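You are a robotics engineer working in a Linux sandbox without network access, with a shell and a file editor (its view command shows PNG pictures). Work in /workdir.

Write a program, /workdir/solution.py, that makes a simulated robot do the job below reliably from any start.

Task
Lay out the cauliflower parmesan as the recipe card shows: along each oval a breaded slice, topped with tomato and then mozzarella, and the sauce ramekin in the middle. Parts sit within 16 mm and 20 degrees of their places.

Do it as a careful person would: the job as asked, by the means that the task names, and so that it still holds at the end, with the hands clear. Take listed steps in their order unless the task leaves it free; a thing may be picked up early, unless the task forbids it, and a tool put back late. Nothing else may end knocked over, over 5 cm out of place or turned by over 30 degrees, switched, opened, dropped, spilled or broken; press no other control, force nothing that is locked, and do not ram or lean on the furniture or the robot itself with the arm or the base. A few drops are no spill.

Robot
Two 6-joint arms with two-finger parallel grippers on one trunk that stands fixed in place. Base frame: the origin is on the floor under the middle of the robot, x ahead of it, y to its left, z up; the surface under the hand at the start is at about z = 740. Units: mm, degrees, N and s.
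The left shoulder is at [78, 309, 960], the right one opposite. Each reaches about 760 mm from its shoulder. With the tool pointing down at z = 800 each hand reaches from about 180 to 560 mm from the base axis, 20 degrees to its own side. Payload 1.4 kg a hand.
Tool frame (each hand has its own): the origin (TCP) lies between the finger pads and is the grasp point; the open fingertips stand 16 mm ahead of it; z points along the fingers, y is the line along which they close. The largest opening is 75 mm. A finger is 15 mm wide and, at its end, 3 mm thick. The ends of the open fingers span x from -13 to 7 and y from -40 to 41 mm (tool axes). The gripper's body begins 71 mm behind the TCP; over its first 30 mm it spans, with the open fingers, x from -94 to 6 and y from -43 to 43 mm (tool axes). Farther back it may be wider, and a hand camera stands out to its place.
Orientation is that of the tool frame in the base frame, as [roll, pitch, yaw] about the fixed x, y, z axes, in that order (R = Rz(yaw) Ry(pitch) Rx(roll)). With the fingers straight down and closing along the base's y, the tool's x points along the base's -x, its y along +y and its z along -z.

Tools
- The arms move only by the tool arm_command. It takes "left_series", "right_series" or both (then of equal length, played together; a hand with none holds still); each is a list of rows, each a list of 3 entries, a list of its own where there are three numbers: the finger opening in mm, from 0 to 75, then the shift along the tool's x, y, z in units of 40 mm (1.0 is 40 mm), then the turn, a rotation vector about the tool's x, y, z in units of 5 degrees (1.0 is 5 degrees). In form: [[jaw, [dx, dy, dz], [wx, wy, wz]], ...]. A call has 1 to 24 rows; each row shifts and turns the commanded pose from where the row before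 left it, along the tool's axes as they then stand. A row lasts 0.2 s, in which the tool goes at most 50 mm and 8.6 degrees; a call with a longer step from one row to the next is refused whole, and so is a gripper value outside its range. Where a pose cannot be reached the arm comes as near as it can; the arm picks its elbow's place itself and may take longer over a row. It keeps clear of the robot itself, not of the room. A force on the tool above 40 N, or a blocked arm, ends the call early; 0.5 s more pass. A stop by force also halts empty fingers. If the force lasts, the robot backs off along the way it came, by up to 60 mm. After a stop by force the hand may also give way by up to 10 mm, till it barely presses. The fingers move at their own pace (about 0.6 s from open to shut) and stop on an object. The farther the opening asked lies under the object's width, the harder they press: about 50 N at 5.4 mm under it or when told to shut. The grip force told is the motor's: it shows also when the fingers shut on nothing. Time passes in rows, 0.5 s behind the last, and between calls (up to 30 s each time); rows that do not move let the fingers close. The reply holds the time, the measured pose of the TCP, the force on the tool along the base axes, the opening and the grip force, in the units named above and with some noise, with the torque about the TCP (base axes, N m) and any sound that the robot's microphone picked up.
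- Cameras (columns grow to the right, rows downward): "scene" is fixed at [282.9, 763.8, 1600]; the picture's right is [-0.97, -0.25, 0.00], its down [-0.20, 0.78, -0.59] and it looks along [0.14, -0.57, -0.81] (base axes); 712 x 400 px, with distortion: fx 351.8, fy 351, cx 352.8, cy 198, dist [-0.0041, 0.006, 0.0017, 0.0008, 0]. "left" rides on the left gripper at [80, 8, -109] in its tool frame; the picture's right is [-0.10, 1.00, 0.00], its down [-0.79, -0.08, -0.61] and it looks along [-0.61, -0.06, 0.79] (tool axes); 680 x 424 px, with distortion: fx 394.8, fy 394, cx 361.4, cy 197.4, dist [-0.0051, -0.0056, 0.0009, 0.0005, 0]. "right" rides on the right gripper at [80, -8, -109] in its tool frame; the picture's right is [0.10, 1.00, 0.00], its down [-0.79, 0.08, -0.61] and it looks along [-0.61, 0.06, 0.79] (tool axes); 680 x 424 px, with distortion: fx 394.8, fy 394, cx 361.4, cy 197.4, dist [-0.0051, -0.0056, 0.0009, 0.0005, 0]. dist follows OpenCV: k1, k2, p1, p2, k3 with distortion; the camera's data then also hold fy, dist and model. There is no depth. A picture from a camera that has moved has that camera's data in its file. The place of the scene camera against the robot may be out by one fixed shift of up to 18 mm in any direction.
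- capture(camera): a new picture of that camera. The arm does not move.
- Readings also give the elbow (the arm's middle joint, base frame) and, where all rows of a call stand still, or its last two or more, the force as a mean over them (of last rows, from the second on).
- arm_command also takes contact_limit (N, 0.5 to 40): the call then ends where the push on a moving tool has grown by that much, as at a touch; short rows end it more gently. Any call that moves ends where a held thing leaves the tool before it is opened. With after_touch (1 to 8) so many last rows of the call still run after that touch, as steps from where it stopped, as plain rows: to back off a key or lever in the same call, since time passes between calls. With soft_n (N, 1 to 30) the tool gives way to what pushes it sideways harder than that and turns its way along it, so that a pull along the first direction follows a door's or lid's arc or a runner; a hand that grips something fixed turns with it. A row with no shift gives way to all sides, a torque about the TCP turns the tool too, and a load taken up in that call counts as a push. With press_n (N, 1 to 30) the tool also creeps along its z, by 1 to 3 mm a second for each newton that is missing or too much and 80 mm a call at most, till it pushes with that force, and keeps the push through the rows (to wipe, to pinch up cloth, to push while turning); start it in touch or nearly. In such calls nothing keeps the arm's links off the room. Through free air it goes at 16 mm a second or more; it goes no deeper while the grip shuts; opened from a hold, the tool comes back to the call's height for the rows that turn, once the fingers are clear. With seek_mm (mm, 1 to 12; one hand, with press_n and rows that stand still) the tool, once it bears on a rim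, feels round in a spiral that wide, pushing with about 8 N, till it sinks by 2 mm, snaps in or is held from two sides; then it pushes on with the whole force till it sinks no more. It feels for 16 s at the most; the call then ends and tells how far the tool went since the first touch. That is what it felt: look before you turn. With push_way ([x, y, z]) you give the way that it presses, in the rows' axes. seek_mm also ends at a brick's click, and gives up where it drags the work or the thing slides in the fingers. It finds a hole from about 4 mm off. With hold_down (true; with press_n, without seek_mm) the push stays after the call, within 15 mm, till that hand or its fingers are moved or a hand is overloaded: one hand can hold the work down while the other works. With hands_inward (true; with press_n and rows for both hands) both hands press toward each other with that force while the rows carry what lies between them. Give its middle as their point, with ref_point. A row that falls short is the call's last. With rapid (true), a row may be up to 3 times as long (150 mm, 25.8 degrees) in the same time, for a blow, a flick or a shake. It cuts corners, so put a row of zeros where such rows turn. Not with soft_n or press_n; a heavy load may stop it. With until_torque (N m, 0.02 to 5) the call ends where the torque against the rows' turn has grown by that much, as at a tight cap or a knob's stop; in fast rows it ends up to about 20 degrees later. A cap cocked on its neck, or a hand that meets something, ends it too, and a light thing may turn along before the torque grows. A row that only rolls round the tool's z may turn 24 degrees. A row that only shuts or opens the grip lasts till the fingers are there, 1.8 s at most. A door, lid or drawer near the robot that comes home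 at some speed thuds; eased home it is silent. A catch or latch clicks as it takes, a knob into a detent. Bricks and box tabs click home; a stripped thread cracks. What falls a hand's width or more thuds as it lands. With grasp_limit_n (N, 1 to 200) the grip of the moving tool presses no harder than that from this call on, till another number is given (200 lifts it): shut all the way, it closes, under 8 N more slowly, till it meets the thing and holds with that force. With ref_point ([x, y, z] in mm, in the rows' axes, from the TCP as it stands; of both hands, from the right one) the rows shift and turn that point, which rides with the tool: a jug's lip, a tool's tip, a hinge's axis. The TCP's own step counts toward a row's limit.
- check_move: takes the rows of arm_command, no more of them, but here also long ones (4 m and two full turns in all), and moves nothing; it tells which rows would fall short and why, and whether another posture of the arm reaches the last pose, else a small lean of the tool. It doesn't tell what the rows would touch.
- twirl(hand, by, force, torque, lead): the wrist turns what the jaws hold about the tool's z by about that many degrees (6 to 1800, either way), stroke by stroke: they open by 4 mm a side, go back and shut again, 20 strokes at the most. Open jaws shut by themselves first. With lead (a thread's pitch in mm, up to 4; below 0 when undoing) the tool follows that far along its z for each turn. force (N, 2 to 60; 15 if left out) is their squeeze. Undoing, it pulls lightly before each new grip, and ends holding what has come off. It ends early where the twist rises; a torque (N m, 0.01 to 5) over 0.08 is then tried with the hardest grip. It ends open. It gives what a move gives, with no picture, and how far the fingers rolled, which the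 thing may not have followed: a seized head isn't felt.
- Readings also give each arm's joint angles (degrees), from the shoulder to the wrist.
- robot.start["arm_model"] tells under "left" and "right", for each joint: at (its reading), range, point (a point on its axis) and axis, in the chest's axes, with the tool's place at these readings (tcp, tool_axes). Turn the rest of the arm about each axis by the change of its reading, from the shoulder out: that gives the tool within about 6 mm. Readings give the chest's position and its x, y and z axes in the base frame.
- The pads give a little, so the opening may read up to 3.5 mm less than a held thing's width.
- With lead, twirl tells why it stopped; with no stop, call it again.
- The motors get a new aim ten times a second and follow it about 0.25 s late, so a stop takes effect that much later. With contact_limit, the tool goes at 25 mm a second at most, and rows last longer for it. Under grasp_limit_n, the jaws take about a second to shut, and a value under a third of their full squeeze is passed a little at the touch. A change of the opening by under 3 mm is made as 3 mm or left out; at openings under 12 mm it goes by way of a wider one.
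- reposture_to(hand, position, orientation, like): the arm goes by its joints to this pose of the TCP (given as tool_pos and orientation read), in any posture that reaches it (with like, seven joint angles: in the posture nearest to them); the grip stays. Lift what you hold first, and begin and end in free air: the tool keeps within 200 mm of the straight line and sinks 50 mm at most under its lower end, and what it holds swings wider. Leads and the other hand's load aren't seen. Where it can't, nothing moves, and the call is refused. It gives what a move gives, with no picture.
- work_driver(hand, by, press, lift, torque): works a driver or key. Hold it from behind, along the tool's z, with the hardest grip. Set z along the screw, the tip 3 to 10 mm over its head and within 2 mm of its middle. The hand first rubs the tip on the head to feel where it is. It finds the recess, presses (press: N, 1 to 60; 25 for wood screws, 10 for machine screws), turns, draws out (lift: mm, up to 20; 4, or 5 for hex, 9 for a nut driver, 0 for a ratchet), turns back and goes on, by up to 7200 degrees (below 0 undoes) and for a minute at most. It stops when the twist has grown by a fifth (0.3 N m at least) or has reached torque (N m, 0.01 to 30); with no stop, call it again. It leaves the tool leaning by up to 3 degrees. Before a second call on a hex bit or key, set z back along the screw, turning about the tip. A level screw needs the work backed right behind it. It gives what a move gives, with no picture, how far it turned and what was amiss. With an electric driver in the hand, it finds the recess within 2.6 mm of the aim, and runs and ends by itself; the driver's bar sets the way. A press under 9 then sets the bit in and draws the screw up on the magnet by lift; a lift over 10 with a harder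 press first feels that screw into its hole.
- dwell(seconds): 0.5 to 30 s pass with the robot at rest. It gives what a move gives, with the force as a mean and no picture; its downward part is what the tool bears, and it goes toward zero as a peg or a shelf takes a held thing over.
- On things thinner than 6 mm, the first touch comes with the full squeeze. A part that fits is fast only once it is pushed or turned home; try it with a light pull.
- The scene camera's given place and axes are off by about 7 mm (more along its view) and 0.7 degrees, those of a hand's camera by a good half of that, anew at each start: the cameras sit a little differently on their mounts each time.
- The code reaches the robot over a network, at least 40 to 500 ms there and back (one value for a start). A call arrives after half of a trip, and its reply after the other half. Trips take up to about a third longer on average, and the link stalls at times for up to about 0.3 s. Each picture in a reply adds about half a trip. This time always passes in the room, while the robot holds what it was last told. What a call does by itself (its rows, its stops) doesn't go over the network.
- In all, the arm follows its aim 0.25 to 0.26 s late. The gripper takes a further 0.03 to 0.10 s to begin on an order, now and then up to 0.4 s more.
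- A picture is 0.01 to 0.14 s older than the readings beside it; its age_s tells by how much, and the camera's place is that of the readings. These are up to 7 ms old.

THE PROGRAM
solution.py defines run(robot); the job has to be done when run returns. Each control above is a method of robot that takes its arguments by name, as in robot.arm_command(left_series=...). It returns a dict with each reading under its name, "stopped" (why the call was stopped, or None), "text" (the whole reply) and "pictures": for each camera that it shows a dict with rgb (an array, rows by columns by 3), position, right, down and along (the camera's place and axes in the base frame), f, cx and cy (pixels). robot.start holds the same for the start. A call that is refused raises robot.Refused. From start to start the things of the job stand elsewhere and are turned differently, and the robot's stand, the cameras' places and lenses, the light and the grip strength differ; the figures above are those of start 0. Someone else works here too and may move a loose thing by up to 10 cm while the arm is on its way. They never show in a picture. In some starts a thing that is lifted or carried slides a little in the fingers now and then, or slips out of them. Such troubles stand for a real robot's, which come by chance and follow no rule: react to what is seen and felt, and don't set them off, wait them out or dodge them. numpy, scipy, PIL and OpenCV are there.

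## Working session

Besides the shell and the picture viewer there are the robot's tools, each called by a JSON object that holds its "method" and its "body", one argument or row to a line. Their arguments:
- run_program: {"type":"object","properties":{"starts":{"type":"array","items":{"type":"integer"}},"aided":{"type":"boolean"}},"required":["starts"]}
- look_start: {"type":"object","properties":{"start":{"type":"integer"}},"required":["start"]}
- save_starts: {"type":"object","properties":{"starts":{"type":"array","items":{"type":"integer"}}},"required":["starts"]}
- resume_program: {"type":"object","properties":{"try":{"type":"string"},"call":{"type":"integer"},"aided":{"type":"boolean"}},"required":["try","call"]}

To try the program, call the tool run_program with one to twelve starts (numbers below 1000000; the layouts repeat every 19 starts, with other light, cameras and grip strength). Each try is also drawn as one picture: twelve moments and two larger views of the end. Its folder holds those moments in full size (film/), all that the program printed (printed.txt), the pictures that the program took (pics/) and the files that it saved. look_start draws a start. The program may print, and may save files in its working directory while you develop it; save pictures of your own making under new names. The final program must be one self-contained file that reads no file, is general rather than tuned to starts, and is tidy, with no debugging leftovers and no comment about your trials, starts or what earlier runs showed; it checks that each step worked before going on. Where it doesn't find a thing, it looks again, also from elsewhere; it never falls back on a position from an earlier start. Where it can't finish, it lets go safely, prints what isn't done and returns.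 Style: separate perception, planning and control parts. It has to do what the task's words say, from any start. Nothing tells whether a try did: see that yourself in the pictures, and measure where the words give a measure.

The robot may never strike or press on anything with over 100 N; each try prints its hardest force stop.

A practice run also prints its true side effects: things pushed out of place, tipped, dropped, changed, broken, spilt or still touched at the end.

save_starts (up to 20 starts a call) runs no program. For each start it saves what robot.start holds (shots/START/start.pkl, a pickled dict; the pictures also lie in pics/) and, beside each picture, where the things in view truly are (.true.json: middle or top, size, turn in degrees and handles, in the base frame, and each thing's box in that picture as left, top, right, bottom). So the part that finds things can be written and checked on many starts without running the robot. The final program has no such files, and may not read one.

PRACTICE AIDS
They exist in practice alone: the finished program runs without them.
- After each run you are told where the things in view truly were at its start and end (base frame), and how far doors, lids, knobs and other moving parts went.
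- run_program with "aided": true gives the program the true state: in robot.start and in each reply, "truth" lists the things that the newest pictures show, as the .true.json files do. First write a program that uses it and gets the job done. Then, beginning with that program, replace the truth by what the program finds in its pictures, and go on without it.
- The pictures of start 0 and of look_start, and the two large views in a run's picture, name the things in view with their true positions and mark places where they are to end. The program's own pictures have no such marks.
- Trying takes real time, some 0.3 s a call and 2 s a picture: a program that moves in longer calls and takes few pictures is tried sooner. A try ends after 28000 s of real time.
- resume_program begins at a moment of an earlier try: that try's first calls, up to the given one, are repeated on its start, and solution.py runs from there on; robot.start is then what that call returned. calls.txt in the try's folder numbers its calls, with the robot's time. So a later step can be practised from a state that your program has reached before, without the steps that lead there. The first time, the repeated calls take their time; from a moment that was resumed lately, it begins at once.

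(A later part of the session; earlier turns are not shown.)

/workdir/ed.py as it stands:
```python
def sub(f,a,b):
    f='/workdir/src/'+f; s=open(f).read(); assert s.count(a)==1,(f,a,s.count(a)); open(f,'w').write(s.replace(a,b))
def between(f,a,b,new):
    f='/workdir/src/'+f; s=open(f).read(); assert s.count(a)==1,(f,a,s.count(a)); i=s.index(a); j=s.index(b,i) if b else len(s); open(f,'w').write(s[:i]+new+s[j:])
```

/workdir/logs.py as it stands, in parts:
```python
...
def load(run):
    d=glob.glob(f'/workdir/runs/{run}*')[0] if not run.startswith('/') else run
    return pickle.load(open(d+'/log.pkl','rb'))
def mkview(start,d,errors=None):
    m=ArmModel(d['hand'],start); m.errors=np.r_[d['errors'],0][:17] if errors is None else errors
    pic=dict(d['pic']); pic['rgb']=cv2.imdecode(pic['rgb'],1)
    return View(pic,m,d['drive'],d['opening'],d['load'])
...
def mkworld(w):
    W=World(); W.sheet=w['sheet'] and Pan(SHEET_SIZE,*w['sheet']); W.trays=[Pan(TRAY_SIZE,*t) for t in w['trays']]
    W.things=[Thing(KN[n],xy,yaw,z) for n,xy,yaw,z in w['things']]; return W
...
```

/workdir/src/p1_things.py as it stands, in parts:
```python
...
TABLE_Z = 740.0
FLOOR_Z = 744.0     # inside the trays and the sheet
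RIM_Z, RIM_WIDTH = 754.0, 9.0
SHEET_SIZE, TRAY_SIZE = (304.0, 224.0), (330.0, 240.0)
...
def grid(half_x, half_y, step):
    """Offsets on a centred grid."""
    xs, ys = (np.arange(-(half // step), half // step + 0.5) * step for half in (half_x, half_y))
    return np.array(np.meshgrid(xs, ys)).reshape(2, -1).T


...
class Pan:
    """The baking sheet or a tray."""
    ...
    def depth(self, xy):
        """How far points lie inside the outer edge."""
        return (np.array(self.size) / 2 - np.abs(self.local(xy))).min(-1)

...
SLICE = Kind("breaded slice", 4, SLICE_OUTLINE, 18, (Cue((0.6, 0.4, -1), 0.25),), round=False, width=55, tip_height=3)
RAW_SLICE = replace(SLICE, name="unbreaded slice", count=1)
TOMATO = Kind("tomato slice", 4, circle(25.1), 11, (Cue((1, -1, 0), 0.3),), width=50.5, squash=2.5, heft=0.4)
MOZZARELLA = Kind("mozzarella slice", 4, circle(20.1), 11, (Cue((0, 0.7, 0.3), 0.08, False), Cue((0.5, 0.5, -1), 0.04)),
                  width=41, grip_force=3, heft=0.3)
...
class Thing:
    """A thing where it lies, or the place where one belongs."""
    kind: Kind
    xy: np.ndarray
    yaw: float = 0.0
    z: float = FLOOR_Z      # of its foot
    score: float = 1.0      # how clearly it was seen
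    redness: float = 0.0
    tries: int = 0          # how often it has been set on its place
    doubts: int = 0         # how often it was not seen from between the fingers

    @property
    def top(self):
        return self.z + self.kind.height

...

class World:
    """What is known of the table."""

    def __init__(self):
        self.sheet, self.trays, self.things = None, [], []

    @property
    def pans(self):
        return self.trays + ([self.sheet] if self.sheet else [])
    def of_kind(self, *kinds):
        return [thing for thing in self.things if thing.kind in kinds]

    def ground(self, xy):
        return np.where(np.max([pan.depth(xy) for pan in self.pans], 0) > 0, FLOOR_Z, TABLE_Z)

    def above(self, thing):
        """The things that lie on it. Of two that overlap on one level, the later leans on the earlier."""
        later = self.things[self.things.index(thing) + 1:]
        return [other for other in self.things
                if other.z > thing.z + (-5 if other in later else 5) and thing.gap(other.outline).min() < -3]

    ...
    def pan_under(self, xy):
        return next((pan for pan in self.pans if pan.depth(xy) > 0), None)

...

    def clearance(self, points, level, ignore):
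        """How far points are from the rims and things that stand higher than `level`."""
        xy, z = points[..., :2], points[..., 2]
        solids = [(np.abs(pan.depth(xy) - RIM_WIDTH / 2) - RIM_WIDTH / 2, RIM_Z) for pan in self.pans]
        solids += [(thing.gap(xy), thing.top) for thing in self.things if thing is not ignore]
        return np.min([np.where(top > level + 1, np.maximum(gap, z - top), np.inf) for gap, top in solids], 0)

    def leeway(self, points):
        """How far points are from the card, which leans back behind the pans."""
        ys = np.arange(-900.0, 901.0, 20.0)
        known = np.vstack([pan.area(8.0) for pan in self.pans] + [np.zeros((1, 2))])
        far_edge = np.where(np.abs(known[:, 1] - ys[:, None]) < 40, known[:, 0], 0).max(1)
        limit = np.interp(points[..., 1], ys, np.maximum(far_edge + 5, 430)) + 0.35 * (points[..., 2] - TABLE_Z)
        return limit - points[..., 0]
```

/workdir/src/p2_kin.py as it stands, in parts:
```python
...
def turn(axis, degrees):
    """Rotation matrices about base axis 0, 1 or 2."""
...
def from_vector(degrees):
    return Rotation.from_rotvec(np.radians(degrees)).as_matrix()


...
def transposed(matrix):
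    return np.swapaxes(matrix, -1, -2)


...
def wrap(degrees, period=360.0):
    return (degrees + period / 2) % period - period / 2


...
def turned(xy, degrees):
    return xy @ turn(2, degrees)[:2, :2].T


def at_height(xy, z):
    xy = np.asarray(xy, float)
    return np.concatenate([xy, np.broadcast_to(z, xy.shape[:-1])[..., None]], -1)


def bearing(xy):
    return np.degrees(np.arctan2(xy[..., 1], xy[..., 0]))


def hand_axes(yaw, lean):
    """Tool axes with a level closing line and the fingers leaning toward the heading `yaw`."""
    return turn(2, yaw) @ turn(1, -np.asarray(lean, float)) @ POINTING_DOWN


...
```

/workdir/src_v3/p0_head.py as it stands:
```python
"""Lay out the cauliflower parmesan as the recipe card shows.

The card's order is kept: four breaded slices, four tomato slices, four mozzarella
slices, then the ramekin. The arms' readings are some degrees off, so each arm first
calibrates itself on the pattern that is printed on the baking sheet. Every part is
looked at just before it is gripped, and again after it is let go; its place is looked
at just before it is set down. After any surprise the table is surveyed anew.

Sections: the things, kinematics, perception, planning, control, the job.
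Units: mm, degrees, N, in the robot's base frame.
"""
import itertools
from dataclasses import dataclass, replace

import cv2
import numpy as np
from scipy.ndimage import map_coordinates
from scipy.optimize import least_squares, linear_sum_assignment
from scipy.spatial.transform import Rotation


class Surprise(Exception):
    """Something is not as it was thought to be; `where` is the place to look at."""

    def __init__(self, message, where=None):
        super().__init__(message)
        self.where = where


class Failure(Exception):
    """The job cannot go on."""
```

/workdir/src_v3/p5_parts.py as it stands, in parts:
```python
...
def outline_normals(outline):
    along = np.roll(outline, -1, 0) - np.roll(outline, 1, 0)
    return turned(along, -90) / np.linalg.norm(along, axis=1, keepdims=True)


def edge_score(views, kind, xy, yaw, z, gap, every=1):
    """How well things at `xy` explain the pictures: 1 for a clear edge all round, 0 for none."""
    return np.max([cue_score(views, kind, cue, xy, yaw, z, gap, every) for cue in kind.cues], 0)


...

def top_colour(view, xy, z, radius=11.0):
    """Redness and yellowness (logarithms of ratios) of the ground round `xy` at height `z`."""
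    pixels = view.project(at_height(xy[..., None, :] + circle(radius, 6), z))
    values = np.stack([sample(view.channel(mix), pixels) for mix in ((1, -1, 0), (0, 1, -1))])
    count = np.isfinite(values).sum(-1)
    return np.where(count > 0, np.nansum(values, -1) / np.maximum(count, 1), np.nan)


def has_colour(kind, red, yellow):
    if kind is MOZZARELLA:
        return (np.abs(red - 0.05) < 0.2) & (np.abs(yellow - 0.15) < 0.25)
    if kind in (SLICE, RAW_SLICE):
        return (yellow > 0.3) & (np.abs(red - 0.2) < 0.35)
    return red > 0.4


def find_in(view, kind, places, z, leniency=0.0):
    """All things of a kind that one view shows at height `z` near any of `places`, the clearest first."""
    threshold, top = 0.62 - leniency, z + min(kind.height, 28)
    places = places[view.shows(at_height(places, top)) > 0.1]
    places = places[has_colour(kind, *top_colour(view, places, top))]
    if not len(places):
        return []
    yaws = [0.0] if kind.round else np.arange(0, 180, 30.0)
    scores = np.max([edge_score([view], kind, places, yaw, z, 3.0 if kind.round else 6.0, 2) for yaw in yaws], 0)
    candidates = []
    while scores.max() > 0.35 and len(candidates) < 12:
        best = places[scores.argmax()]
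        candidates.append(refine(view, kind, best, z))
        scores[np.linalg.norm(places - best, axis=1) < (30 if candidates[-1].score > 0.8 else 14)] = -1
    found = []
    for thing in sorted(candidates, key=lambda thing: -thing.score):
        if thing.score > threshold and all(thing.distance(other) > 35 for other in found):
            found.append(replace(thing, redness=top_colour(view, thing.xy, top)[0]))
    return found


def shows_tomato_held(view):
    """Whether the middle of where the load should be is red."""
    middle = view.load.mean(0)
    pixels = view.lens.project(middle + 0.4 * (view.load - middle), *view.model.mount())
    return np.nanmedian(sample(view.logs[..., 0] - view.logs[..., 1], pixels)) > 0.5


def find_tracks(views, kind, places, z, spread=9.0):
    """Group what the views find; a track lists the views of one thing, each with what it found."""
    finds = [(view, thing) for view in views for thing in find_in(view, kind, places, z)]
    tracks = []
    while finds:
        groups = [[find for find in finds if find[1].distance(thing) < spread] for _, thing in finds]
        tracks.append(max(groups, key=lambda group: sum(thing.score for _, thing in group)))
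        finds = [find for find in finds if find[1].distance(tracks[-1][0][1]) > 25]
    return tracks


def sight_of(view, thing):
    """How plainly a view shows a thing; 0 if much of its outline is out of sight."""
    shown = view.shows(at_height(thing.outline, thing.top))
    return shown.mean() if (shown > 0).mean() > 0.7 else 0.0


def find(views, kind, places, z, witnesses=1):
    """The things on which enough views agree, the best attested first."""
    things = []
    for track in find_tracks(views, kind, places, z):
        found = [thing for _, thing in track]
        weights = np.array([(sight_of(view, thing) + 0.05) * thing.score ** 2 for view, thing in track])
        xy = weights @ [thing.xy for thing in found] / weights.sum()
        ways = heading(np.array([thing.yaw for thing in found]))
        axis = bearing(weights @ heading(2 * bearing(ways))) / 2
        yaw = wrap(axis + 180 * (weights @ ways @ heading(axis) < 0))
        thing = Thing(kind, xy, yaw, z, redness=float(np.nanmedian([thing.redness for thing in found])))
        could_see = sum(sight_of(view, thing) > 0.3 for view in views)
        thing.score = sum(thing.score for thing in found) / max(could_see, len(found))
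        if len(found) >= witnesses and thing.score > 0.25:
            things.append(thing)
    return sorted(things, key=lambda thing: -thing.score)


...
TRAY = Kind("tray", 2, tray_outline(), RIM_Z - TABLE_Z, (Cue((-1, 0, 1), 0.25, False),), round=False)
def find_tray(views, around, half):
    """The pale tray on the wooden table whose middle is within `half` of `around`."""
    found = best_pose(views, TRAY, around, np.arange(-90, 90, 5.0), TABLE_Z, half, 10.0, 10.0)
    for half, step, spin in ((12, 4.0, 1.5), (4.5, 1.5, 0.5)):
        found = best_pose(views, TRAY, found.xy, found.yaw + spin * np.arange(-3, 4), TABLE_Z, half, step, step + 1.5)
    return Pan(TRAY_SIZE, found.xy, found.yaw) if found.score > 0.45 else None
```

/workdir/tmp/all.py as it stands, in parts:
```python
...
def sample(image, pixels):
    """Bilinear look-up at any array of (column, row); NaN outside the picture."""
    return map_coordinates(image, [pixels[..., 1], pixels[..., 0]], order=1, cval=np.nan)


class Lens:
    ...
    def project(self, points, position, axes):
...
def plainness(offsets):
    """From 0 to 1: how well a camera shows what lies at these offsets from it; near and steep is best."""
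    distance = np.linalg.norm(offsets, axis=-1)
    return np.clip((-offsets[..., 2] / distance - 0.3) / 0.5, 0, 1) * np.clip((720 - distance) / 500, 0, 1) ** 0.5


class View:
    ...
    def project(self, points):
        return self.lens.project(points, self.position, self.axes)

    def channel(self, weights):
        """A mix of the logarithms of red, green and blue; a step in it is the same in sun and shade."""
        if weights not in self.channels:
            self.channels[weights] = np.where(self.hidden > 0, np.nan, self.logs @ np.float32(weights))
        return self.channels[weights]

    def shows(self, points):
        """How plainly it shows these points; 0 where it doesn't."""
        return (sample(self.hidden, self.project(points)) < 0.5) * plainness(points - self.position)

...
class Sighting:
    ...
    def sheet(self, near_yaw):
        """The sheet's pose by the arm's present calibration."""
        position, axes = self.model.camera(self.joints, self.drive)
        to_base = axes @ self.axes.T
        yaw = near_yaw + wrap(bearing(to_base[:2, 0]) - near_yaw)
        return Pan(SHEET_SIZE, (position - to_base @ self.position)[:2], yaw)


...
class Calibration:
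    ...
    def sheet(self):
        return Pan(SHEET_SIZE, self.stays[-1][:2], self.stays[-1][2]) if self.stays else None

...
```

```bash
cd /workdir && cp -r src src_v4 && python - <<'E'
from ed import *
# ---- things
between('p1_things.py','''    score: float = 1.0      # how clearly it was seen''','''class World:''','''    slope: tuple = (0, 0)   # of its faces along x and y, if it leans on something
    score: float = 1.0      # how clearly it was seen
    redness: float = 0.0
    tries: int = 0          # how often it has been set on its place

    @property
    def middle(self):
        return at_height(self.xy, self.z + self.kind.height / 2)

    @property
    def top(self):
        return self.z + self.kind.height

    @property
    def outline(self):
        return self.xy + turned(self.kind.outline, self.yaw)

    @property
    def body(self):
        return np.vstack([at_height(self.outline[::3], z) for z in (self.z, self.top)])

    def distance(self, other):
        return float(np.linalg.norm(self.xy - other.xy))

    def lies_at(self, other):
        self.xy, self.yaw, self.z, self.slope = other.xy, other.yaw, other.z, other.slope

    def gap(self, xy):
        """About how far points lie outside its outline, seen from above."""
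        offsets, outline = xy - self.xy, self.outline - self.xy
        reach = np.linalg.norm(outline, axis=1)
        reach = reach[0] if self.kind.round else np.interp(bearing(offsets), bearing(outline), reach, period=360)
        return np.hypot(offsets[..., 0], offsets[..., 1]) - reach - 1


''')
sub('p1_things.py','''        self.sheet, self.trays, self.things = None, [], []
''','''        self.sheet, self.trays, self.things = None, [], []
        self.grips_tried = []
''')
between('p1_things.py','''    def clearance(self''','''    def leeway''','''    def solids(self, xy, ignore=None):
        """For each rim and thing: how far points are from it, seen from above, and the height of its top."""
        return ([(np.abs(pan.depth(xy) - RIM_WIDTH / 2) - RIM_WIDTH / 2, RIM_Z) for pan in self.pans]
                + [(thing.gap(xy), thing.top) for thing in self.things if thing is not ignore])

    def supports(self, thing):
        """The heights of the rims and things on which something at this place could rest."""
        return [top for gap, top in self.solids(np.vstack([thing.outline, thing.xy])) if gap.min() < 2]

    def clearance(self, points, level, ignore):
        """How far points are from the rims and things that stand higher than `level`."""
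        return np.min([np.where(top > level + 1, np.maximum(gap, points[..., 2] - top), np.inf)
                       for gap, top in self.solids(points[..., :2], ignore)], 0)

''')
sub('p2_kin.py','''def hand_axes(''','''def thing_axes(yaw, slope):
    return from_vector(np.degrees(at_height(turned(np.asarray(slope), -90), 0.0))) @ turn(2, yaw)


def hand_axes(''')
# ---- perception
between('p5_parts.py','''def edge_score(''','''def top_colour(''','''def edge_score(views, kind, middles, axes, gap, every=1):
    """How well things at these poses explain the pictures: 1 for a clear edge all round, 0 for none."""
    return np.max([cue_score(views, kind, cue, middles, axes, gap, every) for cue in kind.cues], 0)


def cue_score(views, kind, cue, middles, axes, gap, every):
    """The score fades where less than 60 % of the outline is in sight."""
    normals = at_height(outline_normals(kind.outline)[::every], 0.0) @ transposed(axes)
    waist = middles[..., None, :] + at_height(kind.outline[::every], 0.0) @ transposed(axes)
    total, count, seen = 0.0, 0.0, False
    for view in views:
        near_side = (((view.position - waist) * normals).sum(-1, keepdims=True) > 0) & cue.shows_side
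        points = waist + np.where(near_side, 1 - kind.height / 2, kind.height / 2 - 0.5) * axes[..., None, :, 2]
        inside, outside = (sample(view.channel(cue.channel), view.project(points + way * normals))
                           for way in (-gap, gap))
        step = np.tanh((inside - outside) / cue.contrast)
        weight = np.isfinite(step) * plainness(waist - view.position)
        total = total + (np.nan_to_num(step) * weight).sum(-1)
        count = count + weight.sum(-1)
        seen = seen | (weight > 0)
    return total / np.maximum(count, 1e-6) * np.minimum(seen.mean(-1) / 0.6, 1)


def best_pose(views, guess, turns, half, step, *gaps):
    """The best of the level shifts of a guess, on a grid, and of these turns."""
    middles, yaws = guess.middle + at_height(grid(half, half, step), 0.0), guess.yaw + np.array(turns)
    scores = np.mean([[edge_score(views, guess.kind, middles, thing_axes(yaw, guess.slope), gap) for yaw in yaws]
                      for gap in gaps], 0)
    turn_index, place_index = np.unravel_index(scores.argmax(), scores.shape)
    return replace(guess, xy=middles[place_index, :2], yaw=wrap(yaws[turn_index]), score=float(scores.max()))


def refine(view, guess):
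    """The best pose within a few millimetres; for a slice, both ways round are tried."""
    if guess.kind.round:
        found = best_pose([view], guess, [0], 5, 1.0, 1.5)
        return replace(best_pose([view], found, [0], 1.5, 0.3, 0.7), score=found.score)
    rough = best_pose([view], guess, range(0, 360, 12), 12, 4.0, 5.0)
    ways = [best_pose([view], rough, range(way - 12, way + 13, 4), 8, 2.0, 3.0) for way in (0, 180)]
    return max((best_pose([view], way, range(-3, 4), 2.1, 0.7, 1.5, 4.5) for way in ways), key=attrgetter("score"))


def fit_freely(views, guess):
    """The best pose at any height and slope; random poses are drawn ever closer round the best ones."""
    draw = np.random.default_rng(0)
    pose, spread = np.r_[guess.middle, guess.yaw, 0, 0], np.diag([7, 7, 8, 10, 0.25, 0.25]) ** 2
    for gap in np.linspace(5, 1.5, 12):
        poses = draw.multivariate_normal(pose, spread, 400)
        scores = edge_score(views, guess.kind, poses[:, :3], thing_axes(poses[:, 3], poses[:, 4:]), gap)
        best = poses[np.argsort(0.3 * (poses[:, 4:] ** 2).sum(1) - scores)[:40]]
        pose, spread = best.mean(0), 1.5 * np.cov(best.T)
    return replace(guess, xy=pose[:2], z=pose[2] - guess.kind.height / 2, yaw=pose[3], slope=pose[4:],
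                   score=scores.max())


''')
between('p5_parts.py','''def find_in(''','''def shows_tomato_held''','''def find_in(view, like, places, leniency=0.0):
    """All things that one view shows near any of `places` with the kind, height and slope of `like`, clearest first."""
    kind, top = like.kind, like.z + min(like.kind.height, 28)
    places = places[view.shows(at_height(places, top)) > 0.1]
    places = places[has_colour(kind, *top_colour(view, places, top))]
    if not len(places):
        return []
    middles, gap = at_height(places, like.middle[2]), 3.0 if kind.round else 6.0
    scores = np.max([edge_score([view], kind, middles, thing_axes(yaw, like.slope), gap, 2)
                     for yaw in ([0] if kind.round else range(0, 180, 30))], 0)
    candidates = []
    while scores.max() > 0.35 and len(candidates) < 12:
        best = places[scores.argmax()]
        candidates.append(refine(view, replace(like, xy=best)))
        scores[np.linalg.norm(places - best, axis=1) < (30 if candidates[-1].score > 0.8 else 14)] = -1
    found = []
    for thing in clearest_first(candidates):
        if thing.score > 0.62 - leniency and all(thing.distance(other) > 35 for other in found):
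            found.append(replace(thing, redness=top_colour(view, thing.xy, top)[0]))
    return found


def clearest_first(things):
    return sorted(things, key=attrgetter("score"), reverse=True)


''')
sub('p5_parts.py','def find_tracks(views, kind, places, z, spread=9.0):','def find_tracks(views, like, places, spread=9.0, leniency=0.0):')
sub('p5_parts.py','for thing in find_in(view, kind, places, z)]','for thing in find_in(view, like, places, leniency)]')
sub('p5_parts.py','def find(views, kind, places, z, witnesses=1):','def find(views, like, places, witnesses=1, leniency=0.0):')
sub('p5_parts.py','find_tracks(views, kind, places, z):','find_tracks(views, like, places, leniency=leniency):')
sub('p5_parts.py','thing = Thing(kind, xy, yaw, z, redness=','thing = replace(like, xy=xy, yaw=yaw, redness=')
sub('p5_parts.py','''    return sorted(things, key=lambda thing: -thing.score)
''','''    return clearest_first(things)


def find_lying(world, views, kind, places):
    """The things of a kind that lie free on the ground."""
    found = find(views, Thing(kind, places[0]), places, witnesses=2)
    return [replace(thing, z=world.ground(thing.xy)) for thing in found if not world.supports(thing)]


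def find_fallen(world, views, kind, places):
    """The things of a kind in any pose, also on others or leaning on them."""
    things = []
    for z in FLOOR_Z + np.array([4, 16, 30]):
        for guess in find(views, Thing(kind, places[0], z=z), places, leniency=0.15)[:8]:
            thing = fit_freely(views, guess)
            supports = world.supports(thing)
            if not supports or np.linalg.norm(thing.slope) < 0.12:
                level = min([world.ground(thing.xy)] + supports, key=lambda level: abs(level - thing.z))
                thing = best_pose(views, replace(thing, z=level, slope=(0, 0)), [0], 6, 1.0, 1.5)
            if sum(sight_of(view, thing) > 0.2 for view in views) > 1:
                things.append(thing)
    return clearest_first(things)
''')
between('p5_parts.py','''    found = best_pose(views, TRAY, around''','''    return Pan(TRAY_SIZE''','''    found = best_pose(views, Thing(TRAY, around, z=TABLE_Z), range(-90, 90, 5), half, 10.0, 10.0)
    for half, step, spin in ((12, 4.0, 1.5), (4.5, 1.5, 0.5)):
        found = best_pose(views, found, spin * np.arange(-3, 4), half, step, step + 1.5)
''')
sub('p0_head.py','''from dataclasses import dataclass, replace
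''','''from dataclasses import dataclass, replace
from operator import attrgetter
''')
sub('p1_things.py','''        return np.where(np.max([pan.depth(xy) for pan in self.pans], 0) > 0, FLOOR_Z, TABLE_Z)
''','''        """The height of the ground; as long as a tray is not known, it may be anywhere."""
        return TABLE_Z if len(self.trays) == 2 and not self.pan_under(xy) else FLOOR_Z
''')
E
cat > t38.py <<'E'
from logs import *
cases=[('018_start21',range(667,682),TOMATO),('018_start21',range(296,317),TOMATO),('020_start44',range(196,211),SLICE),('020_start46',range(318,331),TOMATO),('020_start46',range(340,359),TOMATO),('020_start46',range(444,455),MOZZARELLA),('020_start46',range(526,540),MOZZARELLA),('020_start46',range(526,580),MOZZARELLA),('020_start46',range(648,670),MOZZARELLA),('020_start44',range(186,200),SLICE),('020_start45',range(480,502),TOMATO)]
for run,rng,kind in cases:
    start,L=load(run); V=[l for l in L if l[0]=='view' and l[1] in rng and l[2]['load'] is None]
    W=mkworld(V[0][2]['world']); TS=[t for l in V for t in l[2]['truth'] if t['name'][:5]=='lined'][0]
    def tr(c): return np.r_[W.sheet.xy+turned(np.array(c[:2])-TS['centre'][:2],wrap(W.sheet.yaw-TS['yaw'],180)),c[2]-kind.height/2]
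    nm={TOMATO:'tomat',SLICE:'bread',MOZZARELLA:'vegan'}[kind]
    T={tuple(t['centre']):t for l in V for t in l[2]['truth'] if t['name'][:5]==nm}.values()
    t=max(T,key=lambda t:t['tilt']*10+min([np.linalg.norm(tr(t['centre'])[:2]-o.xy) for o in W.of_kind(kind)]+[300]))
    c=tr(t['centre']); W.things=[o for o in W.things if o.kind is not kind or np.linalg.norm(o.xy-c[:2])>20]
    views=[mkview(start,l[2]) for l in V]; print(run,rng,'truth foot',c.round(),t['tilt'],len(views),'views')
    P=np.round(c[:2])+grid(170,170,4); t0=time.time()
    def new(F): return [f for f in F if all(f.distance(o)>30 or abs(f.z-o.z)>6 for o in W.of_kind(kind,RAW_SLICE))]
    print('   lying',[((f.xy-c[:2]).round(),round(f.score,2)) for f in new(find_lying(W,views,kind,P))])
    for f in new(find_fallen(W,views,kind,P))[:4]: print('   fallen',(f.xy-c[:2]).round(),round(f.z),np.degrees(np.linalg.norm(f.slope)).round(),bearing(np.array(f.slope)).round(),round(f.score,2))
    print('   %.1fs'%(time.time()-t0))
E
python t38.py
```

```text
018_start21 range(667, 682) truth foot [483. 220. 756.] 150 5 views
   lying []
   fallen [2. 0.] 757 26.0 -29.0 0.86
   fallen [1. 0.] 757 25.0 -28.0 0.85
   2.1s
018_start21 range(296, 317) truth foot [414. 222. 762.] 0 6 views
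   lying []
   fallen [ 1. -2.] 762 0.0 0.0 0.92
   fallen [ 1. -2.] 762 0.0 0.0 0.92
   fallen [ 2. -2.] 762 0.0 0.0 0.92
   2.2s
020_start44 range(196, 211) truth foot [443. 258. 756.] 19 4 views
   lying []
   5.1s
020_start46 range(318, 331) truth foot [501. 161. 754.] 23 4 views
   lying []
   fallen [1. 1.] 753 14.0 -6.0 0.81
   fallen [1. 1.] 752 12.0 -5.0 0.8
   fallen [1. 1.] 752 12.0 -10.0 0.8
   0.9s
020_start46 range(340, 359) truth foot [501. 161. 754.] 23 6 views
   lying []
   fallen [1. 1.] 753 17.0 -16.0 0.81
   fallen [1. 1.] 753 17.0 -17.0 0.81
   0.8s
020_start46 range(444, 455) truth foot [419. 119. 758.] 15 4 views
   lying []
   fallen [-0. -1.] 754 0.0 0.0 0.92
   fallen [-0. -0.] 754 0.0 0.0 0.92
   fallen [-0. -1.] 754 0.0 0.0 0.92
   fallen [-0. -0.] 754 0.0 0.0 0.92
   9.0s
020_start46 range(526, 540) truth foot [466.  96. 750.] 34 5 views
   lying []
   fallen [2. 1.] 745 15.0 80.0 0.98
   fallen [1. 2.] 744 12.0 81.0 0.9
   fallen [68. 67.] 756 24.0 -170.0 0.69
   fallen [ 99. -13.] 730 15.0 -171.0 0.67
   10.2s
020_start46 range(526, 580) truth foot [466.  96. 750.] 34 20 views
   lying [(array([31., 45.]), np.float64(0.41))]
   fallen [2. 2.] 745 15.0 73.0 0.97
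   fallen [2. 2.] 745 14.0 73.0 0.96
   fallen [2. 2.] 745 13.0 70.0 0.92
   fallen [-52.  41.] 729 14.0 -137.0 0.56
   27.3s
020_start46 range(648, 670) truth foot [467.  95. 750.] 33 7 views
   lying []
   fallen [1. 3.] 746 11.0 86.0 0.9
   fallen [ 40. -13.] 746 21.0 -62.0 0.55
   fallen [28. 47.] 744 0.0 0.0 0.53
   fallen [-51. 179.] 745 8.0 -21.0 0.49
   13.5s
020_start44 range(186, 200) truth foot [443. 258. 756.] 19 3 views
   lying []
   fallen [-3.  1.] 755 15.0 -139.0 0.59
   fallen [-3.  1.] 755 15.0 -136.0 0.58
   fallen [-3.  1.] 755 15.0 -138.0 0.58
   fallen [-3. -1.] 762 16.0 136.0 0.45
   6.9s
020_start45 range(480, 502) truth foot [501. 162. 744.] 0 6 views
   lying []
   fallen [ 0. -1.] 744 0.0 0.0 0.82
   fallen [ 1. -2.] 744 0.0 0.0 0.81
   fallen [-1. -2.] 750 8.0 -75.0 0.71
   3.1s/workdir/tmp/all.py:950: RuntimeWarning: All-NaN slice encountered
  thing = replace(like, xy=xy, yaw=yaw, redness=float(np.nanmedian([thing.redness for thing in found])))
```

```bash
cd /workdir && wc -l src/*.py && cat src/p0_head.py src/p1_things.py
```

```text
  108 src/dev.py
  131 src/drop.py
   33 src/p0_head.py
  193 src/p1_things.py
  233 src/p2_kin.py
  140 src/p3_view.py
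  209 src/p4_sheet.py
  187 src/p5_parts.py
  277 src/p6_plan.py
  215 src/p7_control.py
  360 src/p8_job.py
 2086 total
"""Lay out the cauliflower parmesan as the recipe card shows.

The card's order is kept: four breaded slices, four tomato slices, four mozzarella
slices, then the ramekin. The arms' readings are some degrees off, so each arm first
calibrates itself on the pattern that is printed on the baking sheet. Every part is
looked at just before it is gripped, and again after it is let go; its place is looked
at just before it is set down. After any surprise the table is surveyed anew.

Sections: the things, kinematics, perception, planning, control, the job.
Units: mm, degrees, N, in the robot's base frame.
"""
import itertools
from dataclasses import dataclass, replace
from operator import attrgetter

import cv2
import numpy as np
from scipy.ndimage import map_coordinates
from scipy.optimize import least_squares, linear_sum_assignment
from scipy.spatial.transform import Rotation


class Surprise(Exception):
    """Something is not as it was thought to be; `where` is the place to look at."""

    def __init__(self, message, where=None):
        super().__init__(message)
        self.where = where


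class Failure(Exception):
    """The job cannot go on."""


# ======================================================================================
# The things
# ======================================================================================

TABLE_Z = 740.0
FLOOR_Z = 744.0     # inside the trays and the sheet
RIM_Z, RIM_WIDTH = 754.0, 9.0
SHEET_SIZE, TRAY_SIZE = (304.0, 224.0), (330.0, 240.0)
OVAL_CENTRES = np.array([(88.0, 50.0), (88.0, -50.0), (-88.0, 50.0), (-88.0, -50.0)])
OVAL_AXES, CIRCLE_RADIUS = (49.05, 35.1), 31.1


def circle(radius, count=40):
    angles = np.arange(count) * 2 * np.pi / count
    return radius * np.column_stack([np.cos(angles), np.sin(angles)])


def grid(half_x, half_y, step):
    """Offsets on a centred grid."""
    xs, ys = (np.arange(-(half // step), half // step + 0.5) * step for half in (half_x, half_y))
    return np.array(np.meshgrid(xs, ys)).reshape(2, -1).T


@dataclass(eq=False)
class Pan:
    """The baking sheet or a tray."""
    size: tuple
    xy: np.ndarray
    yaw: float

    def place(self, local):
        return self.xy + turned(local, self.yaw)

    def local(self, xy):
        return turned(xy - self.xy, -self.yaw)

    def depth(self, xy):
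        """How far points lie inside the outer edge."""
        return (np.array(self.size) / 2 - np.abs(self.local(xy))).min(-1)

    def area(self, step):
        return self.place(grid(self.size[0] / 2, self.size[1] / 2, step))


@dataclass(frozen=True)
class Cue:
    """How a thing is told from its ground."""
    channel: tuple              # mix of log red, green and blue in which it is the brighter
    contrast: float             # a clear edge in that channel
    shows_side: bool = True     # its side wall looks like its top


@dataclass(frozen=True, eq=False)
class Kind:
    """A kind of thing: an upright prism, how it looks, and how it is gripped."""
    name: str
    count: int
    outline: np.ndarray         # counter-clockwise, about its middle
    height: float
    cues: tuple
    round: bool = True
    width: float = 0.0          # between the fingers
    grip_force: float = 4.0     # food keeps a dent from 7 N on
    squash: float = 0.0         # how far it may be squeezed, if it is soft
    tip_height: float = 1.5     # of the fingertips over its foot
    heft: float = 1.0           # its weight against that of a slice


# A slice of cauliflower narrows toward its stem, at -x.
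SLICE_OUTLINE = np.array([
    (43.5, -1), (43.5, 7.5), (41.5, 15.5), (37.5, 21.5), (31, 23.5), (24, 24), (16.5, 25.5), (9, 27), (1.5, 26),
    (-6, 23.5), (-14, 21), (-21.5, 19), (-29, 16), (-35, 13.5), (-40, 9), (-42.5, 2), (-43.5, -4.5),
    (-41.5, -11), (-37, -15.5), (-29.5, -18), (-21.5, -19.5), (-13.5, -21), (-5.5, -22.5), (2.5, -23.5),
    (10.5, -25), (18.5, -27), (26, -25.5), (32, -22), (38, -17), (41.5, -9.5)])

SLICE = Kind("breaded slice", 4, SLICE_OUTLINE, 18, (Cue((0.6, 0.4, -1), 0.25),), round=False, width=55, tip_height=3)
RAW_SLICE = replace(SLICE, name="unbreaded slice", count=1)
TOMATO = Kind("tomato slice", 4, circle(25.1), 11, (Cue((1, -1, 0), 0.3),), width=50.5, squash=2.5, heft=0.4)
MOZZARELLA = Kind("mozzarella slice", 4, circle(20.1), 11, (Cue((0, 0.7, 0.3), 0.08, False), Cue((0.5, 0.5, -1), 0.04)),
                  width=41, grip_force=3, heft=0.3)
RAMEKIN = Kind("sauce ramekin", 1, circle(28), 36, (Cue((-1.3, 1, 0), 0.15),),
               width=56, grip_force=20, tip_height=13, heft=2)
LAYERS = (SLICE, TOMATO, MOZZARELLA)
RECIPE = LAYERS + (RAMEKIN,)


@dataclass(eq=False)
class Thing:
    """A thing where it lies, or the place where one belongs."""
    kind: Kind
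    xy: np.ndarray
    yaw: float = 0.0
    z: float = FLOOR_Z      # of its foot
    slope: tuple = (0, 0)   # of its faces along x and y, if it leans on something
    score: float = 1.0      # how clearly it was seen
    redness: float = 0.0
    tries: int = 0          # how often it has been set on its place

    @property
    def middle(self):
        return at_height(self.xy, self.z + self.kind.height / 2)

    @property
    def top(self):
        return self.z + self.kind.height

    @property
    def outline(self):
        return self.xy + turned(self.kind.outline, self.yaw)

    @property
    def body(self):
        return np.vstack([at_height(self.outline[::3], z) for z in (self.z, self.top)])

    def distance(self, other):
        return float(np.linalg.norm(self.xy - other.xy))

    def lies_at(self, other):
        self.xy, self.yaw, self.z, self.slope = other.xy, other.yaw, other.z, other.slope

    def gap(self, xy):
        """About how far points lie outside its outline, seen from above."""
        offsets, outline = xy - self.xy, self.outline - self.xy
        reach = np.linalg.norm(outline, axis=1)
        reach = reach[0] if self.kind.round else np.interp(bearing(offsets), bearing(outline), reach, period=360)
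        return np.hypot(offsets[..., 0], offsets[..., 1]) - reach - 1


class World:
    """What is known of the table."""

    def __init__(self):
        self.sheet, self.trays, self.things = None, [], []
        self.grips_tried = []

    @property
    def pans(self):
        return self.trays + ([self.sheet] if self.sheet else [])

    def of_kind(self, *kinds):
        return [thing for thing in self.things if thing.kind in kinds]

    def ground(self, xy):
        """The height of the ground; as long as a tray is not known, it may be anywhere."""
        return TABLE_Z if len(self.trays) == 2 and not self.pan_under(xy) else FLOOR_Z

    def above(self, thing):
        """The things that lie on it. Of two that overlap on one level, the later leans on the earlier."""
        later = self.things[self.things.index(thing) + 1:]
        return [other for other in self.things
                if other.z > thing.z + (-5 if other in later else 5) and thing.gap(other.outline).min() < -3]

    def under(self, place):
        """The thing that a place lies on, if any."""
        return next((other for other in self.things
                     if abs(other.top - place.z) < 3 and other.gap(place.xy) < 0), None)

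    def pan_under(self, xy):
        return next((pan for pan in self.pans if pan.depth(xy) > 0), None)

    def things_after(self, pan, moved):
        """Copies of the things as they lie when a pan takes another pose and its load goes along."""
        return [replace(thing, xy=moved.place(pan.local(thing.xy)), yaw=thing.yaw + moved.yaw - pan.yaw)
                if pan.depth(thing.xy) > 0 else thing for thing in self.things]

    def move(self, pan, moved):
        for thing, after in zip(self.things, self.things_after(pan, moved)):
            thing.lies_at(after)
        pan.xy, pan.yaw = moved.xy, moved.yaw

    def solids(self, xy, ignore=None):
        """For each rim and thing: how far points are from it, seen from above, and the height of its top."""
        return ([(np.abs(pan.depth(xy) - RIM_WIDTH / 2) - RIM_WIDTH / 2, RIM_Z) for pan in self.pans]
                + [(thing.gap(xy), thing.top) for thing in self.things if thing is not ignore])

    def supports(self, thing):
        """The heights of the rims and things on which something at this place could rest."""
        return [top for gap, top in self.solids(np.vstack([thing.outline, thing.xy])) if gap.min() < 2]

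    def clearance(self, points, level, ignore):
        """How far points are from the rims and things that stand higher than `level`."""
        return np.min([np.where(top > level + 1, np.maximum(gap, points[..., 2] - top), np.inf)
                       for gap, top in self.solids(points[..., :2], ignore)], 0)

    def leeway(self, points):
        """How far points are from the card, which leans back behind the pans."""
        ys = np.arange(-900.0, 901.0, 20.0)
        known = np.vstack([pan.area(8.0) for pan in self.pans] + [np.zeros((1, 2))])
        far_edge = np.where(np.abs(known[:, 1] - ys[:, None]) < 40, known[:, 0], 0).max(1)
        limit = np.interp(points[..., 1], ys, np.maximum(far_edge + 5, 430)) + 0.35 * (points[..., 2] - TABLE_Z)
        return limit - points[..., 0]
```

```bash
cd /workdir && cat src/p5_parts.py
```

```text
# ======================================================================================
# Perception: parts and trays
# ======================================================================================

def outline_normals(outline):
    along = np.roll(outline, -1, 0) - np.roll(outline, 1, 0)
    return turned(along, -90) / np.linalg.norm(along, axis=1, keepdims=True)


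def edge_score(views, kind, middles, axes, gap, every=1):
    """How well things at these poses explain the pictures: 1 for a clear edge all round, 0 for none."""
    return np.max([cue_score(views, kind, cue, middles, axes, gap, every) for cue in kind.cues], 0)


def cue_score(views, kind, cue, middles, axes, gap, every):
    """The score fades where less than 60 % of the outline is in sight."""
    normals = at_height(outline_normals(kind.outline)[::every], 0.0) @ transposed(axes)
    waist = middles[..., None, :] + at_height(kind.outline[::every], 0.0) @ transposed(axes)
    total, count, seen = 0.0, 0.0, False
    for view in views:
        near_side = (((view.position - waist) * normals).sum(-1, keepdims=True) > 0) & cue.shows_side
        points = waist + np.where(near_side, 1 - kind.height / 2, kind.height / 2 - 0.5) * axes[..., None, :, 2]
        inside, outside = (sample(view.channel(cue.channel), view.project(points + way * normals))
                           for way in (-gap, gap))
        step = np.tanh((inside - outside) / cue.contrast)
        weight = np.isfinite(step) * plainness(waist - view.position)
        total = total + (np.nan_to_num(step) * weight).sum(-1)
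        count = count + weight.sum(-1)
        seen = seen | (weight > 0)
    return total / np.maximum(count, 1e-6) * np.minimum(seen.mean(-1) / 0.6, 1)


def best_pose(views, guess, turns, half, step, *gaps):
    """The best of the level shifts of a guess, on a grid, and of these turns."""
    middles, yaws = guess.middle + at_height(grid(half, half, step), 0.0), guess.yaw + np.array(turns)
    scores = np.mean([[edge_score(views, guess.kind, middles, thing_axes(yaw, guess.slope), gap) for yaw in yaws]
                      for gap in gaps], 0)
    turn_index, place_index = np.unravel_index(scores.argmax(), scores.shape)
    return replace(guess, xy=middles[place_index, :2], yaw=wrap(yaws[turn_index]), score=float(scores.max()))


def refine(view, guess):
    """The best pose within a few millimetres; for a slice, both ways round are tried."""
    if guess.kind.round:
        found = best_pose([view], guess, [0], 5, 1.0, 1.5)
        return replace(best_pose([view], found, [0], 1.5, 0.3, 0.7), score=found.score)
    rough = best_pose([view], guess, range(0, 360, 12), 12, 4.0, 5.0)
    ways = [best_pose([view], rough, range(way - 12, way + 13, 4), 8, 2.0, 3.0) for way in (0, 180)]
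    return max((best_pose([view], way, range(-3, 4), 2.1, 0.7, 1.5, 4.5) for way in ways), key=attrgetter("score"))


def fit_freely(views, guess):
    """The best pose at any height and slope; random poses are drawn ever closer round the best ones."""
    draw = np.random.default_rng(0)
    pose, spread = np.r_[guess.middle, guess.yaw, 0, 0], np.diag([7, 7, 8, 10, 0.25, 0.25]) ** 2
    for gap in np.linspace(5, 1.5, 12):
        poses = draw.multivariate_normal(pose, spread, 400)
        scores = edge_score(views, guess.kind, poses[:, :3], thing_axes(poses[:, 3], poses[:, 4:]), gap)
        best = poses[np.argsort(0.3 * (poses[:, 4:] ** 2).sum(1) - scores)[:40]]
        pose, spread = best.mean(0), 1.5 * np.cov(best.T)
    return replace(guess, xy=pose[:2], z=pose[2] - guess.kind.height / 2, yaw=pose[3], slope=pose[4:],
                   score=scores.max())


def top_colour(view, xy, z, radius=11.0):
    """Redness and yellowness (logarithms of ratios) of the ground round `xy` at height `z`."""
    pixels = view.project(at_height(xy[..., None, :] + circle(radius, 6), z))
    values = np.stack([sample(view.channel(mix), pixels) for mix in ((1, -1, 0), (0, 1, -1))])
    count = np.isfinite(values).sum(-1)
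    return np.where(count > 0, np.nansum(values, -1) / np.maximum(count, 1), np.nan)


def has_colour(kind, red, yellow):
    if kind is MOZZARELLA:
        return (np.abs(red - 0.05) < 0.2) & (np.abs(yellow - 0.15) < 0.25)
    if kind in (SLICE, RAW_SLICE):
        return (yellow > 0.3) & (np.abs(red - 0.2) < 0.35)
    return red > 0.4


def find_in(view, like, places, leniency=0.0):
    """All things that one view shows near any of `places` with the kind, height and slope of `like`, clearest first."""
    kind, top = like.kind, like.z + min(like.kind.height, 28)
    places = places[view.shows(at_height(places, top)) > 0.1]
    places = places[has_colour(kind, *top_colour(view, places, top))]
    if not len(places):
        return []
    middles, gap = at_height(places, like.middle[2]), 3.0 if kind.round else 6.0
    scores = np.max([edge_score([view], kind, middles, thing_axes(yaw, like.slope), gap, 2)
                     for yaw in ([0] if kind.round else range(0, 180, 30))], 0)
    candidates = []
    while scores.max() > 0.35 and len(candidates) < 12:
        best = places[scores.argmax()]
        candidates.append(refine(view, replace(like, xy=best)))
        scores[np.linalg.norm(places - best, axis=1) < (30 if candidates[-1].score > 0.8 else 14)] = -1
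    found = []
    for thing in clearest_first(candidates):
        if thing.score > 0.62 - leniency and all(thing.distance(other) > 35 for other in found):
            found.append(replace(thing, redness=top_colour(view, thing.xy, top)[0]))
    return found


def clearest_first(things):
    return sorted(things, key=attrgetter("score"), reverse=True)


def shows_tomato_held(view):
    """Whether the middle of where the load should be is red."""
    middle = view.load.mean(0)
    pixels = view.lens.project(middle + 0.4 * (view.load - middle), *view.model.mount())
    return np.nanmedian(sample(view.logs[..., 0] - view.logs[..., 1], pixels)) > 0.5


def find_tracks(views, like, places, spread=9.0, leniency=0.0):
    """Group what the views find; a track lists the views of one thing, each with what it found."""
    finds = [(view, thing) for view in views for thing in find_in(view, like, places, leniency)]
    tracks = []
    while finds:
        groups = [[find for find in finds if find[1].distance(thing) < spread] for _, thing in finds]
        tracks.append(max(groups, key=lambda group: sum(thing.score for _, thing in group)))
        finds = [find for find in finds if find[1].distance(tracks[-1][0][1]) > 25]
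    return tracks


def sight_of(view, thing):
    """How plainly a view shows a thing; 0 if much of its outline is out of sight."""
    shown = view.shows(at_height(thing.outline, thing.top))
    return shown.mean() if (shown > 0).mean() > 0.7 else 0.0


def find(views, like, places, witnesses=1, leniency=0.0):
    """The things on which enough views agree, the best attested first."""
    things = []
    for track in find_tracks(views, like, places, leniency=leniency):
        found = [thing for _, thing in track]
        weights = np.array([(sight_of(view, thing) + 0.05) * thing.score ** 2 for view, thing in track])
        xy = weights @ [thing.xy for thing in found] / weights.sum()
        ways = heading(np.array([thing.yaw for thing in found]))
        axis = bearing(weights @ heading(2 * bearing(ways))) / 2
        yaw = wrap(axis + 180 * (weights @ ways @ heading(axis) < 0))
        thing = replace(like, xy=xy, yaw=yaw, redness=float(np.nanmedian([thing.redness for thing in found])))
        could_see = sum(sight_of(view, thing) > 0.3 for view in views)
        thing.score = sum(thing.score for thing in found) / max(could_see, len(found))
        if len(found) >= witnesses and thing.score > 0.25:
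            things.append(thing)
    return clearest_first(things)


def find_lying(world, views, kind, places):
    """The things of a kind that lie free on the ground."""
    found = find(views, Thing(kind, places[0]), places, witnesses=2)
    return [replace(thing, z=world.ground(thing.xy)) for thing in found if not world.supports(thing)]


def find_fallen(world, views, kind, places):
    """The things of a kind in any pose, also on others or leaning on them."""
    things = []
    for z in FLOOR_Z + np.array([4, 16, 30]):
        for guess in find(views, Thing(kind, places[0], z=z), places, leniency=0.15)[:8]:
            thing = fit_freely(views, guess)
            supports = world.supports(thing)
            if not supports or np.linalg.norm(thing.slope) < 0.12:
                level = min([world.ground(thing.xy)] + supports, key=lambda level: abs(level - thing.z))
                thing = best_pose(views, replace(thing, z=level, slope=(0, 0)), [0], 6, 1.0, 1.5)
            if sum(sight_of(view, thing) > 0.2 for view in views) > 1:
                things.append(thing)
    return clearest_first(things)


def tray_outline():
    half_x, half_y = np.array(TRAY_SIZE) / 2
    xs, ys = np.linspace(20 - half_x, half_x - 20, 14), np.linspace(20 - half_y, half_y - 20, 10)
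    return np.array([(half_x, y) for y in ys] + [(x, half_y) for x in xs[::-1]]
                    + [(-half_x, y) for y in ys[::-1]] + [(x, -half_y) for x in xs])


TRAY = Kind("tray", 2, tray_outline(), RIM_Z - TABLE_Z, (Cue((-1, 0, 1), 0.25, False),), round=False)


def find_tray(views, around, half):
    """The pale tray on the wooden table whose middle is within `half` of `around`."""
    found = best_pose(views, Thing(TRAY, around, z=TABLE_Z), range(-90, 90, 5), half, 10.0, 10.0)
    for half, step, spin in ((12, 4.0, 1.5), (4.5, 1.5, 0.5)):
        found = best_pose(views, found, spin * np.arange(-3, 4), half, step, step + 1.5)
    return Pan(TRAY_SIZE, found.xy, found.yaw) if found.score > 0.45 else None
```

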